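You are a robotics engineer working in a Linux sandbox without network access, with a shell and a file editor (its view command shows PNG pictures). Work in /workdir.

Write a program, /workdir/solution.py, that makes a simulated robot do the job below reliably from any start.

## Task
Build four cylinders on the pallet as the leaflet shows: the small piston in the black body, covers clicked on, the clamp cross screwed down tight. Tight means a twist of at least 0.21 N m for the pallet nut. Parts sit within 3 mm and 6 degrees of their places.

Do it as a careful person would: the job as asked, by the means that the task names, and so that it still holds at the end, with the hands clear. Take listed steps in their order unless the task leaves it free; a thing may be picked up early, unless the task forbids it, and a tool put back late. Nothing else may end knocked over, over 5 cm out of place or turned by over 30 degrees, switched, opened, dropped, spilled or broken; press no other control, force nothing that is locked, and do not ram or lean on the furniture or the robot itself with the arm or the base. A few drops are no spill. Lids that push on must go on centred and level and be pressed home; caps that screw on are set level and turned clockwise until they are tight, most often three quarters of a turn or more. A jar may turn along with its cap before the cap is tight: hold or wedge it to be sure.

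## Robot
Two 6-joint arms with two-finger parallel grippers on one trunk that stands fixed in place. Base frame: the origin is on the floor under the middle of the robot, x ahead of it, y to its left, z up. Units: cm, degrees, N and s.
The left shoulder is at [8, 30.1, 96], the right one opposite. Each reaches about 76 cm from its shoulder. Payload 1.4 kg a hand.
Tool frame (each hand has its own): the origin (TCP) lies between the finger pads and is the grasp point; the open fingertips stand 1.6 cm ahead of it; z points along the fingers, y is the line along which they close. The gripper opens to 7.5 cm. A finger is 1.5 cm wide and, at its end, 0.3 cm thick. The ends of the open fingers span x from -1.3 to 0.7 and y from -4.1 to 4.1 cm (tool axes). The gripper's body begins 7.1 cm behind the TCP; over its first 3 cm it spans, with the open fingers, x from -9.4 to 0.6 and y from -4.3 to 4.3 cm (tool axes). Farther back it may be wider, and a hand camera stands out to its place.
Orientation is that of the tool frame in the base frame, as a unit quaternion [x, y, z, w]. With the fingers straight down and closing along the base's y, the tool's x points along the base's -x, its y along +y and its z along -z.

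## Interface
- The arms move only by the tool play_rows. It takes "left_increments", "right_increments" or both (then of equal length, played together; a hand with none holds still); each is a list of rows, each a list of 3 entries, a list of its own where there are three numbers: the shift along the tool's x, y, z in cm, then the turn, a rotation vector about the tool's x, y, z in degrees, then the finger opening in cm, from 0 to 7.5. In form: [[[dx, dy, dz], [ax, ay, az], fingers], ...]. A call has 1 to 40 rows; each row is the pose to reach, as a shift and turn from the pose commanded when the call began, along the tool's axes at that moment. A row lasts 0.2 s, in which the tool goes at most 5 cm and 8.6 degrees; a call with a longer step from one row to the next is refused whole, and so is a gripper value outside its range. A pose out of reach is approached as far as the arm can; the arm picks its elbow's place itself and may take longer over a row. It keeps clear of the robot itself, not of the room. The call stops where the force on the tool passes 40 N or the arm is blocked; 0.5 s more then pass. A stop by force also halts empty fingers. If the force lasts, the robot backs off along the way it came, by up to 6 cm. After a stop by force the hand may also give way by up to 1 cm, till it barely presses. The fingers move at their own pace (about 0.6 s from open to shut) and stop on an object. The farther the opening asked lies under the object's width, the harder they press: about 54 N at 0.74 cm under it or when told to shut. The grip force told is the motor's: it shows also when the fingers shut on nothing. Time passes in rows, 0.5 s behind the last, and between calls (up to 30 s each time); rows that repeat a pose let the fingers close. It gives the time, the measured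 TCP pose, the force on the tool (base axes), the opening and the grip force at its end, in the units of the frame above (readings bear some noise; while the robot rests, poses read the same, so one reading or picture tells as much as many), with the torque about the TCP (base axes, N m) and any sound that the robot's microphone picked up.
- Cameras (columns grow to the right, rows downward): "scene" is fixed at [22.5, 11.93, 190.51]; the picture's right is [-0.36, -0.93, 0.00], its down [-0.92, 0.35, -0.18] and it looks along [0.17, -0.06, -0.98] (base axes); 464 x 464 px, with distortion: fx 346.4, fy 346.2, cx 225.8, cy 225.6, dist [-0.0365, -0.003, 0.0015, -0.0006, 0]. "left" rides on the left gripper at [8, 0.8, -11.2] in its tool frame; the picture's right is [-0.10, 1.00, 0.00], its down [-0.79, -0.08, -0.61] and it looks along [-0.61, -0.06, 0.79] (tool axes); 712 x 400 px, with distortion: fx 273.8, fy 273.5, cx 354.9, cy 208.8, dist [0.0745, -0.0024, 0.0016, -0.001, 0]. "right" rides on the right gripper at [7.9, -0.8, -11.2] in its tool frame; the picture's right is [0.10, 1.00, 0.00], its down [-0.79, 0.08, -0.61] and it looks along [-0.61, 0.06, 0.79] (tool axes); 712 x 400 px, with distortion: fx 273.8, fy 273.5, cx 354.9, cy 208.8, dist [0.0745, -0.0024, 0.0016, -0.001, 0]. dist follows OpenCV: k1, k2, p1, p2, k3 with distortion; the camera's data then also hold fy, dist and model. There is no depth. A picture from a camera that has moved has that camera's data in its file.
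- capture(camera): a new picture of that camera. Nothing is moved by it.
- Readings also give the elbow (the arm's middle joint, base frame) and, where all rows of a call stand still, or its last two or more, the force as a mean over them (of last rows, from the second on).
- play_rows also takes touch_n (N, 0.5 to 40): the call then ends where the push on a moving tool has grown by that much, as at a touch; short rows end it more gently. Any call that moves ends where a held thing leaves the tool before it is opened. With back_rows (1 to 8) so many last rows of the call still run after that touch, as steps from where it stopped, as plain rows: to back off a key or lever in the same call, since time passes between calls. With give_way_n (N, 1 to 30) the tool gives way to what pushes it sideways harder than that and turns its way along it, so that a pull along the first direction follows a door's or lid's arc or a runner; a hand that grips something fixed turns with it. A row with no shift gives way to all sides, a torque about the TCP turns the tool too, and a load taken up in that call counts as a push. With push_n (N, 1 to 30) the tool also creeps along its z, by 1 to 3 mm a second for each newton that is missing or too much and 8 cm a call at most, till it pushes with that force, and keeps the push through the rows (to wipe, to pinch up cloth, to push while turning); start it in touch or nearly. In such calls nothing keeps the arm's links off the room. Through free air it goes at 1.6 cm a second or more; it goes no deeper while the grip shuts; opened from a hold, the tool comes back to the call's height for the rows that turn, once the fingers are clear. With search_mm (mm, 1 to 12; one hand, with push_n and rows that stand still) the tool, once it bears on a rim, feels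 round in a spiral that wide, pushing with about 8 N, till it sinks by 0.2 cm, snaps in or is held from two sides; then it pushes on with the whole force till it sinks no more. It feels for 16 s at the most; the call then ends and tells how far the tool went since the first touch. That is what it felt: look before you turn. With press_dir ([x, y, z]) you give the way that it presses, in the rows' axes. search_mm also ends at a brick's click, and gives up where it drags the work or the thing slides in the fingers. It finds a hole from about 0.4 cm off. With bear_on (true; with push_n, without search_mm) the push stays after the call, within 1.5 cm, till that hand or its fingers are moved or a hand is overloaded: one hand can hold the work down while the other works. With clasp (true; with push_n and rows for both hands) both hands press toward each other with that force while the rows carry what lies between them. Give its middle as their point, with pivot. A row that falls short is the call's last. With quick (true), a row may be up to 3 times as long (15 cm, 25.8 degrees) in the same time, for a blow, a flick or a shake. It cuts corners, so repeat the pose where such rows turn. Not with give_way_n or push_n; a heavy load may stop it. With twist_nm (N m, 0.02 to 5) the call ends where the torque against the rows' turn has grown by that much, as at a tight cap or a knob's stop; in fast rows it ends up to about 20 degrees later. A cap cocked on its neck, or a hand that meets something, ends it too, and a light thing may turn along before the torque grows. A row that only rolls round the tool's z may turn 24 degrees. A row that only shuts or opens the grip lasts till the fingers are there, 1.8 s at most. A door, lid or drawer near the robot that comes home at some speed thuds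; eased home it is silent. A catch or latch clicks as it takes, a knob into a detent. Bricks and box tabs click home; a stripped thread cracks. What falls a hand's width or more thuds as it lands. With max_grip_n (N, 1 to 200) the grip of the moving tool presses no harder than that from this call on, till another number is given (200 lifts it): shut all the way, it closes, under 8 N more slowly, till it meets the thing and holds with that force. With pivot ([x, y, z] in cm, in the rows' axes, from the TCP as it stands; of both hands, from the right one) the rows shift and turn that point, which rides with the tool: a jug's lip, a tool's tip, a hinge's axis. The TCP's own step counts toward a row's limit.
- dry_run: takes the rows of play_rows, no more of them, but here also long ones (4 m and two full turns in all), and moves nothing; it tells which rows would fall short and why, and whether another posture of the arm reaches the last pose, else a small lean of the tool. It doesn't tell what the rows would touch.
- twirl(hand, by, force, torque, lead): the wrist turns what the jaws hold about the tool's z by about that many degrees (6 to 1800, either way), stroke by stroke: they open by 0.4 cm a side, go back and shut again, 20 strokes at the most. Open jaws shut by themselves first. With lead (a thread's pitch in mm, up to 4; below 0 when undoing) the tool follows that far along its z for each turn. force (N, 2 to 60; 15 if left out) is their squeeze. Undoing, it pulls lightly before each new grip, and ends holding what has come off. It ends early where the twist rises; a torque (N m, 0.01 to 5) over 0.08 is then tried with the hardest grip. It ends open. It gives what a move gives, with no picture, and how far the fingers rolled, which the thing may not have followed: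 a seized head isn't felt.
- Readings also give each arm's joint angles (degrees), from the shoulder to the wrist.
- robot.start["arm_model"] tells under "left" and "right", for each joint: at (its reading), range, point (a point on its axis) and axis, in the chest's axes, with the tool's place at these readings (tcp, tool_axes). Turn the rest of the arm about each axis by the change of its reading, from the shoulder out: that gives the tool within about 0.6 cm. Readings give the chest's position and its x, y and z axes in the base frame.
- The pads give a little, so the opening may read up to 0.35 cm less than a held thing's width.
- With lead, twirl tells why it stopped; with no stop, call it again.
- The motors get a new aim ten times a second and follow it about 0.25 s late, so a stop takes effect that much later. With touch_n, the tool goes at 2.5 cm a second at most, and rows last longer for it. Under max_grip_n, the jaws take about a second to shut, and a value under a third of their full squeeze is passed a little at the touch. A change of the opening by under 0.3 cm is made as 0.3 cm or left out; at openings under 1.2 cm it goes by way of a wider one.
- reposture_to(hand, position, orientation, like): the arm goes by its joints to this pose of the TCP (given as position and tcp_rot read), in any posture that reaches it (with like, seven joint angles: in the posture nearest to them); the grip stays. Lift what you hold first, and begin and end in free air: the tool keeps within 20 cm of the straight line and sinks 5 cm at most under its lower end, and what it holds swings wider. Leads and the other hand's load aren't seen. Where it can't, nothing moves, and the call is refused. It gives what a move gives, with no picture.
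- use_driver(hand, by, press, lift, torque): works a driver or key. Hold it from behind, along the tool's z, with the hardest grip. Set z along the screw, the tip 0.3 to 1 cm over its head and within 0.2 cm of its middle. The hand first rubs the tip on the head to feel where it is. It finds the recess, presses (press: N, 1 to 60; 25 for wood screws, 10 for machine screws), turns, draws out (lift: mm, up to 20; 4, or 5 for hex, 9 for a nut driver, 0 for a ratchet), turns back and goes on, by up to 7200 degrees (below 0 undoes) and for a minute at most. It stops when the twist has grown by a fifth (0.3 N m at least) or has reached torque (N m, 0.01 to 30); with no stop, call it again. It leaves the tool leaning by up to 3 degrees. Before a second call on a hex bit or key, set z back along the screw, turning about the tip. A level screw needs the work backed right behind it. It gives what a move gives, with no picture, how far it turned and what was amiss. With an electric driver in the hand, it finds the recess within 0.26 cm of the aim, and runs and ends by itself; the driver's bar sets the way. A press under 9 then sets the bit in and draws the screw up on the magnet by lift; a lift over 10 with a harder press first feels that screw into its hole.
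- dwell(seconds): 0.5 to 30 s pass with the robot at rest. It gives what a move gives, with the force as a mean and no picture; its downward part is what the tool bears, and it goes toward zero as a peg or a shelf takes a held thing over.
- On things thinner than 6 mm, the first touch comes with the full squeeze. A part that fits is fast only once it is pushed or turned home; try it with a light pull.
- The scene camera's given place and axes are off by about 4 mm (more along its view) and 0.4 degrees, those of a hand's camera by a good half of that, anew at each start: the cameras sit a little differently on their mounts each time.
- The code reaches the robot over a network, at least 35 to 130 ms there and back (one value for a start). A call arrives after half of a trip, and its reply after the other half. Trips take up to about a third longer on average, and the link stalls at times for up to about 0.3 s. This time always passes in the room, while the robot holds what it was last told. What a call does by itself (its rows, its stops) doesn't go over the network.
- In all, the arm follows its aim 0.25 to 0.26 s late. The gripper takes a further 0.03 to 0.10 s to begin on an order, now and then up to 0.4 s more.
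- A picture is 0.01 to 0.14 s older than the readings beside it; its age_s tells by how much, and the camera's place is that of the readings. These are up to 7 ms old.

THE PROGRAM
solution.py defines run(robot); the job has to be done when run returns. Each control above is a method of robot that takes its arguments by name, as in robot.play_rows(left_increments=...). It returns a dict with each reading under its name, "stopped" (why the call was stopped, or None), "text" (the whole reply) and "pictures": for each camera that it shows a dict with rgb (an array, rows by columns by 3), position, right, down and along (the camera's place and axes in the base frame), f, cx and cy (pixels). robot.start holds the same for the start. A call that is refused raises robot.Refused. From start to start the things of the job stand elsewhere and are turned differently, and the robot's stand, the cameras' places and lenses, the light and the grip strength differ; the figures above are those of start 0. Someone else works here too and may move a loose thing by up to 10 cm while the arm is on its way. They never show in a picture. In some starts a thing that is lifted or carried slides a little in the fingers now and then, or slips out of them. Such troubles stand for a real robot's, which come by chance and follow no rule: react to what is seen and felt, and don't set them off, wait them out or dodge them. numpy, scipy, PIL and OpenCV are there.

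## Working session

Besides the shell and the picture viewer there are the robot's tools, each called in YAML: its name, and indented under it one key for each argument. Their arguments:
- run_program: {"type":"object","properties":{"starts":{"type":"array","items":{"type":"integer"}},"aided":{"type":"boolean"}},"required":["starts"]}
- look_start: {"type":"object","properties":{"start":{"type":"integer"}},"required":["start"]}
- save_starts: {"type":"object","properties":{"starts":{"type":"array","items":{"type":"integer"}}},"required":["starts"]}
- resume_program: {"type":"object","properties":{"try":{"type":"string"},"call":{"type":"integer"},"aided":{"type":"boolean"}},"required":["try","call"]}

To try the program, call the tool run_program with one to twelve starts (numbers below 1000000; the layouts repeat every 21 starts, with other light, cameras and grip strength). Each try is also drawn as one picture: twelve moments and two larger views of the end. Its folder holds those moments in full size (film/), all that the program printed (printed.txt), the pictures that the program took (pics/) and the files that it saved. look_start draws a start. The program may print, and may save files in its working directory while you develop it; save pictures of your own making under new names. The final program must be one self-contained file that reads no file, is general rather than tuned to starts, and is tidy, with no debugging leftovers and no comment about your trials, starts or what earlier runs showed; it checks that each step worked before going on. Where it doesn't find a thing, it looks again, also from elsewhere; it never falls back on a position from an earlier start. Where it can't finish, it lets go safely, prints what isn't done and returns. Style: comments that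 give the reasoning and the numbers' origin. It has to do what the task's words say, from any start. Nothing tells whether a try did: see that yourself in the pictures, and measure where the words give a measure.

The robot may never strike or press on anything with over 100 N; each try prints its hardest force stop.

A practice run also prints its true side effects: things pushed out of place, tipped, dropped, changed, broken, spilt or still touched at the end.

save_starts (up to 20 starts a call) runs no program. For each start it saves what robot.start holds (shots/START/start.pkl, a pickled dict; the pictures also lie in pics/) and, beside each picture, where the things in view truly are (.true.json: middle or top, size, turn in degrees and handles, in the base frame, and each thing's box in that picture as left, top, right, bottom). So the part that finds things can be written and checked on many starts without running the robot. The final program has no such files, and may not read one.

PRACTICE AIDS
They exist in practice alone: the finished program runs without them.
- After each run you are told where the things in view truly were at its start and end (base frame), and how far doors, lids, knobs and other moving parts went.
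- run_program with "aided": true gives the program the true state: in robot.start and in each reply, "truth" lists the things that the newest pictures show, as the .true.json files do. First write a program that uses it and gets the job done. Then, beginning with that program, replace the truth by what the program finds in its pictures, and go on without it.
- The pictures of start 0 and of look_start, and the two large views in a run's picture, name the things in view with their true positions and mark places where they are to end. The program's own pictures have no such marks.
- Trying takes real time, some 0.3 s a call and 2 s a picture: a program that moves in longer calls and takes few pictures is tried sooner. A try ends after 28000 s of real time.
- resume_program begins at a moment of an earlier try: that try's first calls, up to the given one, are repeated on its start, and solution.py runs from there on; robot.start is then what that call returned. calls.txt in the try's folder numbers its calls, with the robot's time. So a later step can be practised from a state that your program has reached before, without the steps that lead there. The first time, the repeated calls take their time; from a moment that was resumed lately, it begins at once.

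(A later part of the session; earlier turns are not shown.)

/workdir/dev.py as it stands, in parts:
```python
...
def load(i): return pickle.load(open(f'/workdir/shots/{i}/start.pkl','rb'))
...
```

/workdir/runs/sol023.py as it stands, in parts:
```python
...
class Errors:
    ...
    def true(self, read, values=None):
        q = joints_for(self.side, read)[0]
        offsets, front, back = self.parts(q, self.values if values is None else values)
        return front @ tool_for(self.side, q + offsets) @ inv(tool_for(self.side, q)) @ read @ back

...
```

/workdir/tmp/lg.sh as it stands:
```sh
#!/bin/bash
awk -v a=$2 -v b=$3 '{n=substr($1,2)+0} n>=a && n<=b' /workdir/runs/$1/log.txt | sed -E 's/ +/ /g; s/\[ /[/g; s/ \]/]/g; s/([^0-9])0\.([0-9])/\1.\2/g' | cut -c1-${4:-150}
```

```bash
cd /workdir; for r in 023_start68 020_start47 016_start26; do echo $r; n=$(grep -n "HOP large piston \[7" runs/$r/log.txt | head -1 | sed 's/.*:\[\([0-9]*\) .*/\1/'); tmp/lg.sh $r $n $((n+22)) 150 | grep -v drift; done; cat src/s50_kin.py
```

```text
023_start68
[24 18] l 5 rows [33.3 42.87 96.95] lag [-.11 -.19 .05] F [4.3 1.7 .9] T [.01 .06 .02] w 7.49 
[24 18] mount [-.03 .18 -.05 .01 .23 .01]
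[25 21] r 11 rows [48.51 -10.18 92.18] lag [.09 .04 -.18] F [-1.3 -.5 -1.1] T [.03 .02 .01] w 7.49 
[28 23] r 4 rows [38.28 -4.68 94.76] lag [.03 -.08 .24] F [.9 1.1 .7] T [-.01 -.01 -.01] w 7.49 
[31 24] r 4 rows [27.41 -6.31 94.9] lag [0. .09 .1] F [.1 0. -.6] T [0. 0. .04] w 7.49 
[34 26] r 6 rows [32.4 -24.36 94.95] lag [.01 -.03 .05] F [0. .8 .2] T [-.02 0. 0.] w 7.49 
[37 29] r 7 rows [36.55 -42.4 95.11] lag [.05 .04 -.11] F [-2.1 .4 -.3] T [-.05 -.01 -.02] w 7.49 
[40 30] r 5 rows [50.9 -32.19 95.11] lag [.04 -.17 -.11] F [-.5 .2 -.1] T [.01 -.01 .01] w 7.49 
[43 32] r 5 rows [33.35 -42.71 96.91] lag [-.16 .03 .09] F [-2.5 1.1 -.3] T [0. -.05 -.03] w 7.49 
[43 32] mount [-.01 -.06 .32 .1 .24 .13]
[43 32] looked for ['base plate'] new [('base plate', array([56.68, 6.09]))]
[43 32] look shift [-.43 .39 -.39] [2.83 .85 -.47] basepl:.96/211
[43 32] looked for all new [('clamp cross', array([64.32, -14.73])), ('cover', array([34.88, -4.25])), ('cover', array([40.59, 2.45])), ('red body', a
[43 32] look shift [.43 -.09 -.11] [-.1 .51 -.7] basepl:.97/176 clampc:.95/104 cover:.94/46 cover:.96/46 redbod:.81/60 nut:1.00/19 largep:.89/37
[43 32] looked for all new [('spring', array([51.59, -11.33]))]
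[43 32] look shift [.19 -.16 .11] [-.16 -.1 .07] basepl:.96/33 cover:.95/42 cover:.88/41 redbod:.98/28 nut:.93/14
[43 32] looked for all new [('pallet', array([61.9 , 30.69])), ('cover', array([42.46, 18.85])), ('cover', array([34.09, 21.07])), ('silver body', arr
[43 32] look shift [-.42 -.34 .13] [-.82 .25 -.05] basepl:.95/34 cover:.80/30 cover:1.00/5 redbod:1.00/7 nut:1.00/13 cover:1.00/41 cover:.93/44 spring
[43 32] looked for all new [('red body', array([41.27, 49.87])), ('black body', array([42.79, 41.76]))]
[43 32] look shift [-.34 .09 -.05] [-.17 .04 -.05] basepl:.92/78 pallet:.96/209 cover:.79/33 silver:.67/33 redbod:.99/56 blackb:.97/56
[43 32] looked for all new []
[43 32] look shift [-.05 -.05 .05] [-.05 .08 -.07] basepl:.96/171 pallet:.94/440 silver:.47/33
[43 32] looked for all new []
[43 32] look shift [.14 .38 .19] [-2.68 -2.81 1.39] basepl:.98/183 clampc:.99/190 cover:.81/27 cover:.98/40 redbod:.99/50 nut:1.00/11 spring:.55/14 co
[43 32] looked for all new [('large piston', array([80.63, -22.14]))]
[43 32] look shift [-.08 -.12 -.02] [-.21 -.16 .14] basepl:.96/148 clampc:.99/144 cover:.80/49 cover:.91/44 redbod:.97/39 nut:1.00/35 spring:.58/11 co
[43 32] looked for all new []
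[43 32] look shift [.18 -0. -.02] [.12 -.54 -.21] basepl:1.00/49 cover:.95/43 cover:.92/38 redbod:.98/46 nut:1.00/4 largep:.92/41 cover:.79/14
[43 32] looked for all new [('large piston', array([49.61, -31.86])), ('small piston', array([42.19, -33.9])), ('spring', array([50.26, -38.02])), ('s
[43 32] look shift [-.03 .03 .03] [.17 -.09 -.06] cover:.97/34 cover:.93/29 redbod:.99/34 nut:1.00/13 largep:.70/47 spring:.91/8 spring:.84/7 smallp:1
[43 32] looked for all new []
[43 32] look shift [-.14 .03 -.23] [.6 .2 .07] clampc:.98/122 largep:.85/41 smallp:.64/33 spring:.94/10 spring:.86/9
[43 32] looked for all new []
[43 32] look shift [.05 .04 -.08] [.15 .11 .06] basepl:.99/67 clampc:.99/157 spring:.54/11 largep:.92/31 largep:.73/46 spring:.96/12 spring:.85/11
[43 32] looked for all new []
[43 32] counts []
[43 32] HOP large piston [80.77 -22.21] right cost 11.1 tilt 66 yaw 5 Grip lean 0 to 0 [55. -21. 74.] False
[44 48] r 17 rows [78.61 -22.32 83.41] lag [.05 -.09 -.13] F [-1.7 .1 .1] T [-.02 0. .04] w 2.85 
[46 48] look shift [.14 .05 .1] [.06 -.05 .01] largep:.88/59
[46 48] gap 3.9544194 miss [-.45 .1 4.73]
[47 49] r 4 rows [79.17 -22.25 79.28] lag [.08 -.21 -.14] F [-.5 -1.4 1.4] T [-.04 .1 -.01] w 2.85 
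[48 50] r 1 rows [79.24 -22.36 78.9] lag [.03 -.23 -.27] F [-4.4 .2 1.] T [-.03 .02 -.01] w 2.85 
[49 51] r 1 rows [79.22 -22.32 78.8] lag [.02 -.28 -.3] F [-1.2 .9 -.2] T [.02 0. -.01] w 2.85 
[51 51] look shift [.02 .04 .04] [-0. .03 -0.] largep:.84/91
[51 51] gap 3.9544194 miss [.03 .11 .07]
[52 52] r 1 rows [79.13 -22.45 78.28] lag [.1 -.23 .2] F [-5.4 -1. 1.7] T [.01 -.06 0.] w 2.85 
[53 53] r 1 rows [79.38 -22.39 79.24] lag [-.09 -.23 -.27] F [.9 .2 .1] T [.04 -.03 -.02] w 2.85 
[54 54] r 1 rows [79.04 -22.43 78.31] lag [.09 -.19 .2] F [.7 0. -1.1] T [0. .06 -.02] w 2.85 
[55 54] r 1 rows [79.18 -22.43 78.91] lag [.12 -.16 .06] F [-3.3 .3 0.] T [.03 -.01 -.02] w 2.85 
[56 55] r 1 rows [79.26 -22.4 79.2] lag [.03 -.18 -.23] F [.2 -.8 -.9] T [.02 -.03 .03] w .0 
[57 56] r 1 rows [79.27 -22.43 79.09] lag [.02 -.15 -.12] F [-1.5 .4 .4] T [.02 0. 0.] w 2.81 
[58 59] r 12 rows [63.58 -23.94 88.7] lag [.11 -.08 .3] F [.5 -.6 -.2] T [.01 -.01 0.] w 7.49 
[60 59] look shift [-.02 -.04 -.05] [-.06 .04 .03] basepl:1.00/28 clampc:.98/163
[60 59] loose 13 1.0000000000000002 25.400000000000002 .0
[60 59] FALLEN? large piston [82.04 -21.05 75.53] lean 102
[61 65] r 11 rows [76.56 -21.85 83.2] lag [.04 -.13 -.43] F [-3.9 -.1 1.4] T [-.02 .05 -.03] w 7.49 
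[63 65] look shift [0. 0. 0.] [0. 0. 0.] 
[64 66] r 4 rows [76.61 -21.35 83.41] lag [-.1 .05 -.65] F [1. -.1 -.5] T [-.01 .01 -.01] w 7.49 
[66 66] look shift [0. 0. 0.] [-0. 0. 0.] 
[67 68] r 4 rows [76.55 -21.26 83.3] lag [-.05 -.04 -.54] F [1.7 -.8 .6] T [.05 .02 0.] w 7.49 
[69 68] look shift [0. 0. 0.] [0. -0. -0.] 
[70 75] r 11 rows [60.31 -18.34 88.68] lag [.03 .17 .32] F [.7 .1 .4] T [-.03 -.02 -.03] w 7.49 
[72 75] look shift [.03 -.09 -.05] [-.06 .03 -.07] basepl:.99/101 clampc:.98/245
[72 75] loose 2 .95 20.0 .0
[72 75] FALLEN? large piston [79.87 -21.05 76.95] lean 119
[73 80] r 10 rows [74.73 -22.04 84.14] lag [-.12 -.2 -.49] F [6. .1 -.6] T [-.03 .07 0.] w 7.49 
[75 80] look shift [0. 0. 0.] [0. 0. -0.] 
[76 82] r 3 rows [74.57 -21.66 83.79] lag [-.03 .05 -.14] F [.5 -.3 .4] T [-.01 .02 .03] w 7.49 
[77 82] look shift [0. 0. 0.] [0. -0. 0.] 
[78 83] r 3 rows [74.55 -21. 83.96] lag [-.04 .04 -.31] F [-7.5 -1.9 .9] T [-.02 -.03 .02] w 7.49 
[79 83] look shift [0. 0. 0.] [-0. 0. 0.] 
[79 83] loose 9 .9663865546218487 119.0 .0
[79 83] FALLEN large piston [82.05 -20.98 75.44] lean 105
[79 83] HOP pallet [61.96 30.59] left cost .1 tilt 25 yaw -15 Grip lean 0 to 0 [56.14 7.25 75.] True
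[80 92] r 17 rows [33.31 -42.64 96.93] lag [-.11 -.03 .07] F [1.5 -.3 .6] T [.03 -.01 0.] w 7.49 
[81 95] l 12 rows [61.53 30.75 84.86] lag [.23 -.12 .32] F [1.4 .4 .2] T [.05 .02 0.] w 3.39 
[83 95] look shift [0. 0. .01] [.07 .06 .13] basepl:.96/115 clampc:.99/27 pallet:.94/571
[83 95] gap 11.311938 miss [-.24 .12 7.1]
[84 97] l 6 rows [62.05 30.63 79.06] lag [-.05 -.11 -.48] F [-4.6 -.2 .6] T [.02 -.05 -.02] w 3.39 
[85 98] l 3 rows [61.76 30.58 77.57] lag [-.03 -.04 -.27] F [-7.4 0. .6] T [.01 -.07 -.03] w 3.39 
[86 99] l 1 rows [61.83 30.59 77.84] lag [-.09 .02 -.34] F [4.6 1. -1.] T [.02 .03 -.01] w 3.39 
[87 100] l 1 rows [61.79 30.7 77.72] lag [-.11 -.04 -.29] F [1.3 .9 .2] T [0. .02 .01] w 3.39 
[89 100] look shift [0. -.01 .01] [.09 .08 .01] basepl:.99/104 clampc:1.00/5 pallet:.92/783
[89 100] gap 11.311938 miss [.03 .06 -.04]
[90 102] l 1 rows [61.7 30.68 77.46] lag [-.01 -.03 -.01] F [-1. .8 0.] T [-.06 -.09 -.03] w 1.52 
[90 102] taken pallet width 1.52 off [-.02 -.02 .62]
[91 102] l 2 rows [61.62 30.59 77.6] lag [-.03 .05 .77] F [6.9 .9 -3.1] T [.15 -.21 -.01] w 1.52 
[93 102] hold share .92/776 surprise .4 loose [.01 -.03 -.02 -.01 .04 .1] used [.01 -.03 -.01 -.01 .03 .09]
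[93 102] look shift [-.01 .03 -.03] [.02 -0. .01] *pallet:.92/776 basepl:.98/108 clampc:1.00/7
[94 106] l 14 rows [55.54 7.41 81.59] lag [.97 -.39 1.37] F [-1.1 .6 -3.3] T [.02 0. -.01] w 1.52 
[96 106] hold share .93/776 surprise .5 loose [.01 -.04 -.01 .01 .06 .08] used [0. -.03 -.01 0. .05 .08]
[96 106] look shift [-.12 -.14 -.01] [-.1 .05 -.18] *pallet:.93/776 basepl:.99/84 clampc:.97/147 spring:.35/15 spring:.98/7 largep:.86/22
[96 106] looked for ['spring'] new [('spring', array([51.48, -11.66]))]
[97 108] l 1 rows [55.94 7.31 81.47] lag [.87 -.39 1.23] F [5.6 -3.1 -3.9] T [-.01 .07 -.04] w 1.52 
[98 109] l 2 rows [55.81 7.3 80.98] lag [.91 -.38 1.13] F [-.6 .7 -2.2] T [0. .04 .02] w 1.52 
[100 109] hold share .93/775 surprise .5 loose [.01 -.04 -.01 .01 .07 .08] used [0. -.03 -.01 -0. .06 .07]
[100 109] look shift [.03 .03 .01] [.02 0. .02] *pallet:.93/775 basepl:.99/82 clampc:.95/147 spring:1.00/3 largep:.89/24 spring:.84/10
[101 110] l 1 rows [55.89 7.3 80.6] lag [.87 -.38 1.05] F [.9 -.1 -3.1] T [0. .01 .01] w 1.52 
[102 111] l 1 rows [55.97 7.38 80.2] lag [.76 -.45 1.07] F [-2.8 1. -1.6] T [-.04 .07 .03] w 1.52 
[102 111] m4 [.12 .07 .01]
[103 112] l 3 rows [55.67 7.36 81.26] lag [.99 -.47 2.01] F [1.4 -1.1 -3.5] T [0. -.02 0.] w 1.52 
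[105 112] hold share .93/776 surprise .5 loose [.01 -.04 -.01 .01 .08 .07] used [0. -.03 -.01 -0. .07 .07]
[105 112] look shift [.01 .04 -.05] [.04 .02 .03] *pallet:.93/776 basepl:1.00/84 clampc:.97/148 spring:.97/4 largep:.99/24 spring:.90/12
[106 114] l 2 rows [55.83 7.26 80.91] lag [.83 -.37 1.5] F [-2.5 .9 -3.] T [.06 0. .08] w 1.52 
[107 114] l 1 rows [55.83 7.28 80.94] lag [.85 -.35 1.44] F [-.2 -.5 -2.5] T [-.03 -.03 -.03] w 1.52 
[109 114] hold share .92/775 surprise .5 loose [.01 -.04 -.01 .01 .09 .07] used [0. -.03 -.01 -0. .08 .07]
[109 114] look shift [.02 .02 .02] [-0. -0. 0.] *pallet:.92/775 basepl:.99/85 clampc:.97/147 spring:1.00/3 largep:.90/24 spring:.90/10
[110 116] l 1 rows [55.88 7.29 80.77] lag [.83 -.34 1.2] F [1.4 -1. -3.] T [0. .05 0.] w 1.52 
[111 117] l 1 rows [55.75 7.36 80.23] lag [.93 -.4 1.24] F [-1.6 1. -3.] T [0. -.01 .03] w 1.52 
[111 117] m4 [-.1 .06 .04]
[112 118] l 3 rows [55.93 7.33 79.59] lag [.82 -.4 .99] F [-.2 -.5 -1.8] T [-.01 .02 .04] w 1.52 
[112 118] down to 1.9099999999999997 [.07 .02 .21]
[113 119] l 3 rows [55.88 7.34 78.6] lag [.86 -.41 1.07] F [.5 .2 -2.8] T [-.02 .03 .02] w 1.52 
[113 119] down to 1.0 [.03 .03 .13]
[114 120] l 1 rows [56.17 7.21 78.7] lag [.58 -.28 .95] F [-1.3 .1 0.] T [.02 .02 0.] w 2.61 
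[115 122] l 5 rows [56.96 6.94 83.01] lag [.1 -.09 .39] F [6.4 -3.6 -.5] T [.03 .04 .03] w 2.61 
[118 123] l 2 rows [56.94 6.86 82.98] lag [.12 -.01 .42] F [1.5 -.4 .2] T [.04 -.01 .01] w 2.61 
[120 123] look shift [.01 .01 .06] [-.03 -.05 .04] basepl:.95/131 clampc:.95/154 pallet:.93/632 spring:1.00/3 largep:.89/24 spring:.89/8
[120 123] stands pallet [.03 .03 -.04] lean .1
[120 123] HOP black body [42.95 41.72] left cost 3.9 tilt 52 yaw 20 Grip lean 0 to 0 [59.64 3.94 75.8] True
[121 129] l 18 rows [42.52 41.57 81.17] lag [-.04 -.01 -.15] F [-.1 -.2 1.5] T [0. -.01 -.02] w 5.81 
[123 129] look shift [.07 -.04 -.04] [-.21 .01 -.02] silver:.74/59 redbod:.97/104 blackb:.98/126
[123 129] gap 2.75752 miss [.11 -.07 4.6]
[124 131] l 4 rows [42.39 41.56 76.98] lag [.05 .02 -.1] F [-.9 -.2 .6] T [.01 .01 .03] w 5.81 
[125 131] l 1 rows [42.46 41.58 76.44] lag [.08 .03 -0.] F [-1.7 -.5 1.7] T [-.01 .03 .04] w 5.81 
[126 132] l 1 rows [42.45 41.55 76.45] lag [.12 .08 .08] F [-.4 .3 -.6] T [.03 0. .02] w 5.81 
[128 132] look shift [.03 -.01 -.01] [.04 -.03 -.05] basepl:.61/11 silver:.87/49 redbod:.90/80 blackb:.97/96
[128 132] gap 2.7181401 miss [.03 -.04 -.09]
[129 134] l 1 rows [42.59 41.62 76.56] lag [.01 .01 -.05] F [-.6 -.6 .8] T [0. -.01 .03] w 3.86 
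[129 134] taken black body width 3.86 off [.39 .02 .75]
[130 135] l 3 rows [42.46 41.48 77.49] lag [.25 .21 .37] F [-.1 -.5 -2.5] T [.04 -.07 -.03] w 3.86 
[132 135] hold share 1.00/83 surprise 1.9 loose [-.02 .02 .05 .51 .84 -.03] used [-.01 .01 .04 .39 .66 -0.]
[132 135] look shift [-.05 .03 -.07] [.03 .05 -0.] *blackb:1.00/83 basepl:.75/13 silver:.85/57 redbod:.80/100
[133 141] l 24 rows [59.27 4.24 81.16] lag [.05 -.09 -.16] F [-.3 .4 -.5] T [-.03 .01 -.01] w 3.86 
[135 141] hold share .95/55 surprise 1.5 loose [0. .01 .05 .41 .7 -.04] used [0. .01 .04 .29 .51 -0.]
[135 141] look shift [.17 .05 .13] [.04 -.17 .17] *blackb:.95/55 basepl:.96/80 clampc:.96/150 pallet:.92/589 largep:.61/5 spring:.87/8 spring:.88/18
[136 143] l 2 rows [59.28 4.16 80.4] lag [.09 -.09 -.12] F [-.5 1.1 .6] T [.02 0. -.01] w 3.86 
[137 143] l 1 rows [59.37 4.14 79.97] lag [.05 -.08 -.1] F [.7 -.4 .3] T [.04 .03 -.01] w 3.86 
[140 145] l 2 rows [59.37 4.15 79.97] lag [.05 -.09 -.1] F [1. .1 0.] T [-.03 .03 .02] w 3.86 
[142 145] hold share .94/78 surprise 1.9 loose [.02 -.03 .05 .38 .48 -.02] used [-0. -.02 .04 .29 .41 -0.]
[142 145] look shift [-.04 -.04 .02] [-.02 .02 -0.] *blackb:.94/78 basepl:.92/23 clampc:.97/147 pallet:.92/680 largep:.69/9 spring:.53/3 spring:.93/8 
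[143 146] l 1 rows [59.31 4.08 79.6] lag [.05 -.03 -.07] F [0. .4 .6] T [.01 0. .06] w 3.86 
[144 147] l 1 rows [59.36 4.1 79.34] lag [.01 -.01 -.12] F [.8 0. -.1] T [.01 .06 -.02] w 3.86 
[144 147] m4 [.05 -.03 .04]
[145 148] l 3 rows [59.35 4.14 78.59] lag [-0. -.04 -.26] F [-1. -.1 2.] T [.1 .06 .05] w 3.86 
[145 148] down to .9600000000000001 [.03 .01 .1]
[146 149] l 1 rows [59.36 4.18 78.61] lag [-.03 -.08 -.44] F [.7 .3 1.3] T [.11 .07 .02] w 3.86 
[146 149] down to .8 [.05 .05 .28]
[147 150] l 1 rows [59.36 3.99 78.63] lag [-.01 .11 -.47] F [-.9 0. 2.7] T [.11 .05 .03] w 4.95 
[148 151] l 5 rows [59.23 4.04 81.55] lag [.15 -.07 .47] F [-1.4 -.7 -.6] T [-.03 .04 .02] w 4.95 
[150 151] look shift [-.03 -.02 -.04] [.02 .04 -.06] basepl:.95/79 clampc:.97/149 pallet:.89/521 blackb:.94/66 largep:.65/13 spring:.83/3 spring:.73/8
[150 151] stands black body [0. .08 .05] lean .3
[150 151] HOP red body [41.4 49.76] left cost 2.0 tilt 40 yaw 30 Grip lean 0 to 0 [59.5 10.73 75.8] True
020_start47
[24 19] l 5 rows [33.42 42.63 96.93] lag [-.23 .05 .07] F [-.8 .1 -1.1] T [-.02 0. 0.] w 7.51 
[24 19] mount [-.01 .1 .19 .15 .08 -.14] .9196428571428571
[25 22] r 11 rows [48.61 -10.12 92.04] lag [-.01 -.02 -.04] F [-2.8 -.3 -.4] T [.01 0. -.02] w 7.51 
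[28 23] r 2 rows [48.61 -10.13 92.05] lag [-.01 -.01 -.05] F [-1.6 -1.3 -.9] T [-.02 -.01 .01] w 7.51 
[31 25] r 4 rows [38.2 -4.74 94.65] lag [.11 -.02 .35] F [.2 -1.4 -.5] T [.02 -.01 0.] w 7.51 
[34 26] r 4 rows [27.55 -6.24 94.91] lag [-.14 .02 .09] F [1.2 .7 .5] T [.02 .01 .02] w 7.51 
[37 28] r 6 rows [32.34 -24.31 94.98] lag [.07 -.08 .02] F [-.6 .3 -.9] T [0. .01 -.03] w 7.51 
[40 31] r 7 rows [36.34 -42.39 95.06] lag [.26 .03 -.06] F [-1.1 .5 -.2] T [0. 0. .01] w 7.51 
[43 33] r 5 rows [50.91 -32.14 94.9] lag [.03 -.22 .1] F [-4.1 .5 -1.] T [.03 -.03 -.03] w 7.51 
[46 34] r 5 rows [33.52 -42.75 96.99] lag [-.33 .07 .01] F [3.8 -1.6 1.4] T [-.03 0. -.05] w 7.51 
[46 34] mount [-.19 -.13 .26 .16 .21 .01] .9642857142857143
[46 34] look shift [-.41 .54 -.38] [2.86 .92 -1.18] basepl:.95/175
[46 34] new 10.684322033898304 [('pallet', array([61. , 31.05])), ('cover', array([34.39, -4.02])), ('cover', array([40.16, 2.81])), ('nut', array([43
[46 34] look shift [.16 -.47 .05] [-.37 .07 .17] basepl:1.00/27 pallet:.92/260 cover:.89/36 cover:.95/39 nut:1.00/9
[46 34] new 10.684322033898304 [('cover', array([41.69, 18.97])), ('silver body', array([47.08, 31.57])), ('spring', array([35.89, 16.41]))]
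< truncated lines 171-421 >
... .7 [59.54 3.84 75.8] True
[79 108] l 16 rows [42.64 41.68 81.37] lag [.01 -.11 -.2] F [-.4 .4 .5] T [.01 .04 0.] w 5.83 
[80 108] look shift [.07 .04 -.01] [-.06 .02 .03] basepl:.94/32 pallet:.39/16 redbod:.99/99 blackb:.93/112 silver:.47/54
[80 108] gap 2.7968998 miss [.03 .16 4.69]
[81 110] l 4 rows [42.67 41.58 77.23] lag [.02 -.12 -.26] F [.1 .9 0.] T [-.01 .03 -.05] w 5.83 
[82 111] l 1 rows [42.71 41.62 76.67] lag [-.01 -.18 -.26] F [-1. -.6 1.1] T [-.02 .02 -.04] w 5.83 
[83 111] look shift [-.04 0. -.03] [-.03 .05 .01] basepl:.95/27 pallet:.34/7 redbod:.98/112 blackb:.83/132 silver:.49/57
[83 111] gap 2.7968998 miss [-.02 .06 -.04]
[84 113] l 1 rows [42.72 41.64 76.59] lag [-.06 -.19 -.22] F [-.6 -.2 1.5] T [-.01 .07 -.01] w 3.88 
[84 113] taken black body width 3.88 off [.21 -.06 .79]
[85 114] l 2 rows [42.5 41.42 77.15] lag [.22 .04 .39] F [.7 .8 -1.] T [-.02 .04 -.03] w 3.88 
[86 114] hold share .87/88 surprise 1.8 loose [-.08 .06 -.04 .4 .71 .01] used [-.04 .03 -.02 .22 .41 0.]
[86 114] look shift [-0. .01 -.02] [-.03 .03 0.] *blackb:.87/88 basepl:.95/29 pallet:.36/10 redbod:.99/109 silver:.54/57
[87 119] l 21 rows [59.23 4.08 81.29] lag [.08 -.06 -.21] F [.1 -.9 .1] T [.02 .02 .04] w 3.88 
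[88 119] hold share .80/70 surprise .5 loose [-.02 .02 -.01 .33 .62 -0.] used [-.01 .01 -.01 .22 .38 -0.]
[88 119] look shift [.04 .06 .12] [.16 -.22 .15] *blackb:.80/70 basepl:.98/114 clampc:.98/118 pallet:.93/569 largep:.87/34 spring:.94/15 largep:.81/33
[89 121] l 2 rows [59.24 4.05 80.17] lag [.19 -.12 .13] F [-1.9 1.4 .1] T [.01 0. 0.] w 3.88 
[90 121] l 1 rows [59.35 3.96 80.02] lag [.19 -.09 .17] F [-3. 1.4 .3] T [0. -.02 -.02] w 3.88 
[91 121] hold share .72/53 surprise .6 loose [-.01 .01 -.01 .39 .66 0.] used [-0. .01 -0. .23 .37 0.]
[91 121] look shift [.01 .03 -0.] [-.02 -.02 .04] *blackb:.72/53 basepl:.95/117 clampc:.98/98 pallet:.91/651 largep:.86/34 spring:.93/15 largep:.80/32
[92 123] l 1 rows [59.39 3.97 79.85] lag [.16 -.08 .04] F [-4. 1. -.4] T [-.04 .02 0.] w 3.88 
[93 124] l 1 rows [59.54 3.89 79.66] lag [-.01 -0. -.21] F [5.2 -3.1 .3] T [.07 .05 0.] w 3.88 
[93 124] m4 [.18 -.08 .28]
[94 125] l 3 rows [59.04 4.09 80.34] lag [.38 -.15 .94] F [-3.3 .9 -1.] T [-.02 -.05 -.03] w 3.88 
[95 125] hold share .76/61 surprise 1.0 loose [-.02 .02 -.01 .51 .89 0.] used [-.01 .01 -.01 .3 .52 0.]
[95 125] look shift [-0. .02 -.06] [.02 -.04 .01] *blackb:.76/61 basepl:.96/117 clampc:.98/92 pallet:.92/671 largep:.85/34 spring:.89/15 largep:.77/32
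[96 126] l 2 rows [59.15 4.06 80.05] lag [.27 -.13 .37] F [-2.2 1. -.5] T [.01 .02 -.03] w 3.88 
[97 127] l 1 rows [59.55 3.96 80.52] lag [.08 -.11 -.09] F [-3.2 1.4 -.5] T [-.03 -.01 .06] w 3.88 
[98 127] hold share .77/64 surprise .6 loose [-.02 .02 -.01 .4 .71 -0.] used [-.01 .01 -.01 .22 .4 -0.]
[98 127] look shift [-.01 -.02 .04] [-.03 -.01 -.01] *blackb:.77/64 basepl:.98/116 clampc:.98/107 pallet:.94/596 largep:.87/33 spring:.85/15 largep:.7
[99 128] l 2 rows [59.2 4.02 79.52] lag [.24 -.15 .1] F [-.7 .8 -.3] T [.01 .02 -.04] w 3.88 
[100 129] l 1 rows [59.42 3.94 79.55] lag [.12 -.09 -.12] F [-3. 1.2 -.6] T [0. -.02 0.] w 3.88 
[100 129] m4 [.06 -.04 .17]
[101 131] l 3 rows [59.36 4.02 78.42] lag [.15 -.15 .04] F [-7.5 2.7 .8] T [-.01 -.04 .03] w 3.88 
[101 131] down to .9600000000000001 [0. .04 -.14]
[102 131] l 1 rows [59.4 3.97 78.46] lag [.1 -.1 -.17] F [-.5 .8 -.2] T [0. .06 .04] w 3.88 
[102 131] down to .8 [.04 -.01 .06]
[103 132] l 1 rows [59.52 3.95 78.43] lag [-.02 -.08 -.14] F [1. -1.6 -.1] T [.04 .01 0.] w 4.98 
[104 134] l 4 rows [59.72 3.83 81.76] lag [-.05 .02 .1] F [-2.5 .6 .1] T [.01 -.03 -.01] w 4.98 
[105 134] look shift [-.02 .02 .04] [.03 -.02 -.06] basepl:.97/111 clampc:.97/105 pallet:.94/485 blackb:.84/63 largep:.86/34 spring:.99/15 largep:.82/
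[105 134] stands black body [-.01 .01 -.01] lean .6
[105 134] HOP red body [41.39 49.68] left cost 1.9 tilt 40 yaw 30 deep .7 [59.43 10.62 75.8] True
[106 139] l 18 rows [41.13 49.53 81.36] lag [-.07 -.04 -.23] F [.1 -.3 .1] T [.02 .01 .01] w 5.78 
[107 139] look shift [.03 -.04 .02] [-.01 -.02 -0.] redbod:.95/113
[107 139] gap 8.8 miss [.15 -.07 4.75]
[108 140] l 4 rows [41.06 49.62 77.1] lag [-.11 -.1 -.2] F [.2 -.2 1.9] T [-.04 .06 -.01] w 5.78 
[109 141] l 1 rows [40.85 49.58 76.61] lag [.05 -.13 -.17] F [-.3 -.5 2.] T [-.01 .05 .01] w 5.78 
[110 142] l 1 rows [40.97 49.53 76.65] lag [.09 -.1 -.19] F [-.9 -.2 -.5] T [-.01 .04 -.01] w 5.78 
[111 142] look shift [-0. .04 -0.] [0. -.02 -0.] redbod:.94/126
[111 142] gap 8.8 miss [-.05 .04 .01]
[112 143] l 1 rows [41.05 49.6 76.67] lag [.01 -.13 -.22] F [-1.1 -1.1 .6] T [.04 -.01 0.] w 3.88 
[112 143] taken red body width 3.88 off [.32 -.05 .87]
[113 144] l 3 rows [40.83 49.4 77.35] lag [.31 .1 .35] F [-.4 .9 -2.3] T [-.01 .01 .01] w 3.88 
[114 144] hold share .71/86 surprise 1.6 loose [-.04 .04 .06 -.16 -.23 .01] used [-.02 .02 .05 -.1 -.13 0.]
[114 144] look shift [0. 0. 0.] [0. -0. -0.] *redbod:.71/86
[115 149] l 20 rows [59.21 11.11 81.2] lag [.08 -.13 -.12] F [-.2 .8 .8] T [.06 .01 -.02] w 3.88 
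[116 149] hold share .88/75 surprise 2.5 loose [-.02 .04 .05 -.46 -.59 .01] used [-.01 .03 .04 -.33 -.47 -0.]
[116 149] look shift [.05 -.03 .04] [.19 -.13 .13] *redbod:.88/75 basepl:.96/119 cover:.65/28 cover:.77/35 redbod:.96/36 nut:.79/44 largep:.87/30 pall
[117 151] l 2 rows [59.2 11.01 80.46] lag [.19 -.14 -.04] F [.2 -.1 .4] T [.01 .04 -.02] w 3.88 
[118 151] l 1 rows [59.41 11.03 80.01] lag [.09 -.16 .04] F [-3.1 .2 -.4] T [0. -.04 .01] w 3.88 
[119 151] hold share .89/71 surprise 2.3 loose [-.03 .02 .05 -.44 -.58 -0.] used [-.02 .01 .05 -.34 -.47 -0.]
[119 151] look shift [-.02 -.08 .01] [.03 .03 -.03] *redbod:.89/71 basepl:.94/113 clampc:.91/13 cover:.74/27 cover:.68/31 redbod:.96/34 nut:.75/44 lar
[120 152] l 1 rows [59.23 10.98 79.39] lag [.16 -.15 .39] F [1.3 .1 -1.1] T [.02 -.02 0.] w 3.88 
[121 153] l 1 rows [59.24 10.95 79.38] lag [.2 -.11 .31] F [.8 -.4 -1.3] T [.05 .06 .04] w 3.88 
[121 153] m4 [-.06 -.05 -.03]
[122 154] l 3 rows [59.46 10.96 78.98] lag [.01 -.08 -.15] F [-1.8 .4 0.] T [.05 0. -.02] w 3.88 
[122 154] down to .9600000000000001 [.16 -.04 .4]
[122 154] wiggle .3954039445133759
[123 158] l 16 rows [59.3 11.16 78.34] lag [-.72 .36 -.74] F [-6.5 -.2 1.1] T [.03 -.06 .04] w 3.88 
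[124 160] l 5 rows [59.39 10.95 78.61] lag [.08 -.07 .22] F [-1.3 -.4 -.3] T [0. -.03 -.02] w 3.88 
[124 160] down to .9600000000000001 [.09 -.05 .03]
[125 160] l 1 rows [59.38 10.95 78.59] lag [.09 -.07 .08] F [-1.1 -.6 -.1] T [-.01 -.01 .01] w 3.88 
[125 160] down to .8 [.08 -.05 .17]
[126 161] l 1 rows [59.38 10.94 78.6] lag [.09 -.06 .07] F [-.7 .3 .7] T [.04 -.01 .03] w 4.98 
[127 163] l 5 rows [59.46 10.86 81.87] lag [.1 -.04 .53] F [-2.9 .4 -.2] T [.03 -.02 -.01] w 4.98 
[128 163] look shift [.03 .02 0.] [.01 -.05 -.03] basepl:.97/115 clampc:.86/98 cover:.63/27 cover:.81/31 redbod:.98/32 nut:.76/42 largep:.75/30 pallet
[128 163] stands red body [0. -.02 .03] lean .8
[128 163] HOP red body [42.53 8.87] right cost .2 tilt 30 yaw 45 deep .7 [52.77 3.69 75.8] True
[129 168] l 19 rows [33.51 42.71 96.85] lag [-.31 -.03 .15] F [1.5 .9 .2] T [.01 0. -.01] w 4.98 
[130 173] r 20 rows [42.32 8.87 81.45] lag [.02 -.18 -.29] F [0. .8 .4] T [-.07 .01 0.] w 5.81 
[131 173] look shift [-.06 -.04 0.] [-.11 -.03 -.11] basepl:.98/174 cover:1.00/30 redbod:.95/111 pallet:.82/422 cover:.91/58 spring:.99/15 cover:.94/5
[131 173] gap 3.6399994 miss [-.11 .11 4.78]
[132 175] r 4 rows [42.25 8.68 77.18] lag [.14 -.16 -.29] F [-3.5 -2.5 2.] T [0. -.02 0.] w 5.81 
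[133 176] r 1 rows [42.36 8.53 76.54] lag [.15 .01 -.15] F [-.3 .4 .8] T [-.07 0. -.04] w 5.81 
[134 176] r 1 rows [42.5 8.68 76.67] lag [.03 .05 -.15] F [-3.9 -3.4 2.2] T [-.02 -.01 -.03] w 5.81 
[135 177] r 1 rows [42.38 8.81 76.7] lag [.01 -.05 -.18] F [0. -.7 .5] T [-.03 0. -.01] w 5.81 
[136 178] r 1 rows [42.37 8.75 76.66] lag [.02 -.09 -.17] F [.6 .6 .5] T [.01 .02 .02] w 5.81 
[137 178] look shift [-.02 -.06 -.05] [-.06 -.06 -.04] basepl:.82/101 cover:.89/104 redbod:.89/133 pallet:.81/319 cover:.91/64 spring:.84/24 cover:.85
[137 178] gap 3.6399994 miss [-.03 -.03 -.06]
[138 180] r 1 rows [42.24 8.61 76.5] lag [.13 -.01 -.06] F [-.9 -.5 .6] T [-.02 .02 -.03] w 3.88 
[138 180] taken red body width 3.88 off [-.03 -.02 .83]
[139 181] r 2 rows [42.05 8.3 76.84] lag [.23 .2 .7] F [.7 .9 -.8] T [.01 -.02 .01] w 3.88 
[140 181] hold share .67/86 surprise 1.4 loose [.03 -.03 0. -.85 -.61 -.01] used [.02 -.01 0. -.61 -.46 0.]
[140 181] look shift [-.04 .02 -.03] [-.02 .04 .04] *redbod:.67/86 basepl:.94/104 cover:.84/114 pallet:.82/332 cover:.83/65 spring:.87/22 cover:.75/31
[141 184] r 10 rows [52.32 3.35 81.08] lag [.09 .07 -.11] F [.1 .5 -.4] T [.01 .03 0.] w 3.88 
[142 184] hold share .86/65 surprise .2 loose [-.01 .02 .01 -.15 -.09 .01] used [-.01 .01 0. -.11 -.07 0.]
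[142 184] look shift [.02 .01 -.02] [-0. -.02 .06] *redbod:.86/65 basepl:.98/198 clampc:.90/41 pallet:.91/450 cover:.85/45 redbod:.95/16 blackb:.96/20
[142 184] looked for ['silver body'] new [('silver body', array([48.08, 31.16]))]
[143 186] r 2 rows [52.29 3.43 79.95] lag [.21 .07 .35] F [2.5 1.8 -.6] T [-.04 .01 .01] w 3.88 
[144 186] r 1 rows [52.39 3.4 80.03] lag [.23 .1 .28] F [-2. -.9 -.3] T [.03 .01 0.] w 3.88 
[145 186] hold share .84/67 surprise .2 loose [-.01 .02 .01 -.15 -.17 0.] used [-0. .01 0. -.12 -.12 0.]
[145 186] look shift [-.01 .01 -0.] [-.01 -.01 -.02] *redbod:.84/67 basepl:.99/213 clampc:.84/25 pallet:.91/450 cover:.89/43 redbod:.88/26 blackb:.96/
[146 188] r 1 rows [52.5 3.49 79.66] lag [.12 .04 .23] F [1.3 .1 -.3] T [0. .04 .01] w 3.88 
[147 189] r 1 rows [52.42 3.4 79.3] lag [.14 .09 .23] F [.7 .1 -1.1] T [-.02 .02 -.03] w 3.88 
[147 189] m4 [.02 -.03 .02]
[148 190] r 3 rows [52.41 3.48 78.9] lag [.13 .04 -.25] F [-.7 .4 .3] T [-.01 .01 .04] w 3.88 
[148 190] down to .9600000000000001 [.01 .04 .44]
[148 190] wiggle .4355439131395684
[149 194] r 16 rows [52.39 3.46 78.25] lag [-.77 -.6 -.7] F [1. 0. 1.1] T [.02 -.03 0.] w 3.88 
[150 195] r 5 rows [52.47 3.63 78.51] lag [.07 -.11 .14] F [6.1 4.3 -1.8] T [.02 .03 .05] w 3.88 
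[150 195] down to .9600000000000001 [.07 .2 .05]
# ---------------------------------------------------------------- the arms' geometry
# Lengths are those of robot.start["arm_model"].  side is +1 for the left arm and -1 for the right one.

UPPER_ARM, FOREARM, FOREARM_BEND, WRIST_LINK = 26.4, 25.225, 13.76, 7.4
SHOULDER_OUT = 2.0
WRIST_TO_TCP = np.array([4.4, 0.0, 16.63])
# The joints' ranges, less a degree.
JOINT_LOW, JOINT_HIGH = np.array([-100, -80, 3, -87, 3, -117]), np.array([100, 100, 170, 87, 177, 117])


def root_of(side):
    return np.array([6.0, 30.0 * side, 96.0])


def orient(yaw, tilt):
    """Tool axes with the fingers closing on a level line, tipped up from straight down by tilt, toward yaw."""
    return turn([0, 0, yaw]) @ turn([0, -tilt, 0]) @ np.diag([-1.0, 1.0, -1.0])


def joint_frames(side, q):
    """The frame behind each joint; the joints turn about their z, y, y, y, x and z."""
    links = (pose(root_of(side), turn([0, 0, -side * q[0]])), pose((SHOULDER_OUT, 0, 0), turn([0, q[1], 0])),
             pose((0, 0, UPPER_ARM), turn([0, q[2] - FOREARM_BEND, 0])), pose((0, 0, FOREARM), turn([0, q[3] + FOREARM_BEND, 0])),
             pose((0, 0, WRIST_LINK), turn([-side * (q[4] - 90), 0, 0])), pose((0, 0, 0), turn([0, 0, -side * q[5]])))
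    return list(itertools.accumulate(links, np.matmul))


def tool_for(side, q):
    return joint_frames(side, q)[-1] @ pose(WRIST_TO_TCP)


def joints_for(side, at):
    """Joint angles for tool poses, and how far from the shoulder they put the wrist (cm).  Toward a pose out of reach
    the elbow stays 4 degrees short of straight."""
    x, z = at[..., :3, 0], at[..., :3, 2]
    w = at[..., :3, 3] - at[..., :3, :3] @ WRIST_TO_TCP - root_of(side)
    ahead = unit(w * [1, 1, 0])
    across = np.cross(UP, ahead)
    pitch = np.arctan2((z * ahead).sum(-1), -z[..., 2])
    r = norm(w[..., :2], axis=-1) - SHOULDER_OUT - WRIST_LINK * np.sin(pitch)
    h = w[..., 2] + WRIST_LINK * np.cos(pitch)
    stretch = np.hypot(r, h)
    bend = np.arccos(np.clip((stretch ** 2 - UPPER_ARM ** 2 - FOREARM ** 2) / (2 * UPPER_ARM * FOREARM), -1, 0.9976))
    shoulder = np.arctan2(r, h) - np.arctan2(FOREARM * np.sin(bend), UPPER_ARM + FOREARM * np.cos(bend))
    unrolled = -(ahead * np.cos(pitch)[..., None] + UP * np.sin(pitch)[..., None])
    roll = np.arctan2((x * np.cross(z, unrolled)).sum(-1), (x * unrolled).sum(-1))
    q = np.degrees([-side * np.arctan2(w[..., 1], w[..., 0]), shoulder, bend, np.pi - pitch - shoulder - bend,
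                    side * np.arcsin(np.clip((z * across).sum(-1), -1, 1)), -side * roll])
    return np.moveaxis(q, 0, -1) + [0, 0, FOREARM_BEND, -FOREARM_BEND, 90, 0], stretch


def within_ranges(side, at):
    """The pose, or one near it that the arm can take."""
    q, stretch = joints_for(side, at)
    return at if stretch < 51.59 and (JOINT_LOW <= q).all() and (q <= JOINT_HIGH).all() else tool_for(side, q.clip(JOINT_LOW, JOINT_HIGH))


class Errors:
    """Why a hand isn't where it is read: offsets of the joints, the arm's root and the tool, and sag under weight.

    The last six numbers take up what is left over in one posture; they fade as the arm leaves it.
    """

    SPREAD = np.r_[[1.5, 1.5, 1.5, 3.5, 3.5, 3.5], [0.6] * 3, [0.6] * 3, [0.25] * 3, [0.4] * 3, [0.6] * 3, [0.07] * 3, [0.12] * 3]
    LOCAL = slice(21, 27)

    def __init__(self, side):
        self.side, self.values, self.posture = side, np.zeros(len(self.SPREAD)), np.zeros(6)

    def fading(self, q):
        return np.exp(-norm(q - self.posture) / 25.0)

    def parts(self, q, values):
        """The joints' offsets, and the poses in front of and behind the arm."""
        frames = joint_frames(self.side, q)
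        # The shoulder, the elbow and the wrist sag by the level distance to the hand; 40 cm gives the stated number.
        levers = [(frames[5][:3, 3] + 8 * frames[5][:3, 2] - f[:3, 3]) @ frames[0][:3, 0] / 40 for f in frames[1:4]]
        root = pose(root_of(self.side))
        return (values[:6] + np.r_[0, values[18:21] * levers, 0, 0], root @ step_pose(values[6:12]) @ inv(root),
                step_pose(values[12:18] + values[self.LOCAL] * self.fading(q)))

    def true(self, read, values=None):
        q = joints_for(self.side, read)[0]
        offsets, front, back = self.parts(q, self.values if values is None else values)
        return front @ tool_for(self.side, q + offsets) @ inv(tool_for(self.side, q)) @ read @ back

    def read(self, true):
        """The reading at which the tool is truly at this pose, or as near to it as the arm's length allows."""
        q = joints_for(self.side, true)[0]
        for _ in range(3):
            offsets, front, back = self.parts(q, self.values)
            q = joints_for(self.side, inv(front) @ true @ inv(back))[0] - offsets
        return tool_for(self.side, q)
```

```bash
cd /workdir/tmp; cat > m1.py <<'E'
from ds import *
import glob,json
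G=[];M=[]
for f in sorted(glob.glob('/workdir/runs/02[03]_*/state/*.pkl')):
    if G and last==f.split('/')[3]: continue
    last=f.split('/')[3]; s=pickle.load(open(f,'rb'))
    G.append(s['arms'][1]['given'][:3,3]); M.append(s['arms'][1]['mount'][:3,3])
G,M=np.array(G),np.array(M); print(G.mean(0),G.std(0),M.mean(0),M.std(0))
for n in (5,26):
    for f in glob.glob('/workdir/shots/%d/pics/*scene*.true.json'%n):
        T=json.load(open(f)); T=T if isinstance(T,list) else T.get('things',T)
        print(n,[t['centre'] for t in T if 'large' in t['name']])
E
python m1.py; grep -h "HOP large piston \[[78]" ../runs/*/log.txt | cut -c1-120; grep -h -A14 "HOP large piston \[[78]" ../runs/020_start47/log.txt | grep -e rows -e taken | cut -c1-100
```

```text
[  7.95  -0.78 -11.15] [0.02 0.02 0.02] [  8.02  -0.79 -11.3 ] [0.17 0.14 0.15]
5 [[80.3, -23.0, 76.3], [49.1, -32.0, 76.3], [36.8, -19.8, 76.3]]
26 [[80.3, -23.0, 76.3], [49.1, -32.0, 76.3], [36.8, -19.8, 76.3]]
```

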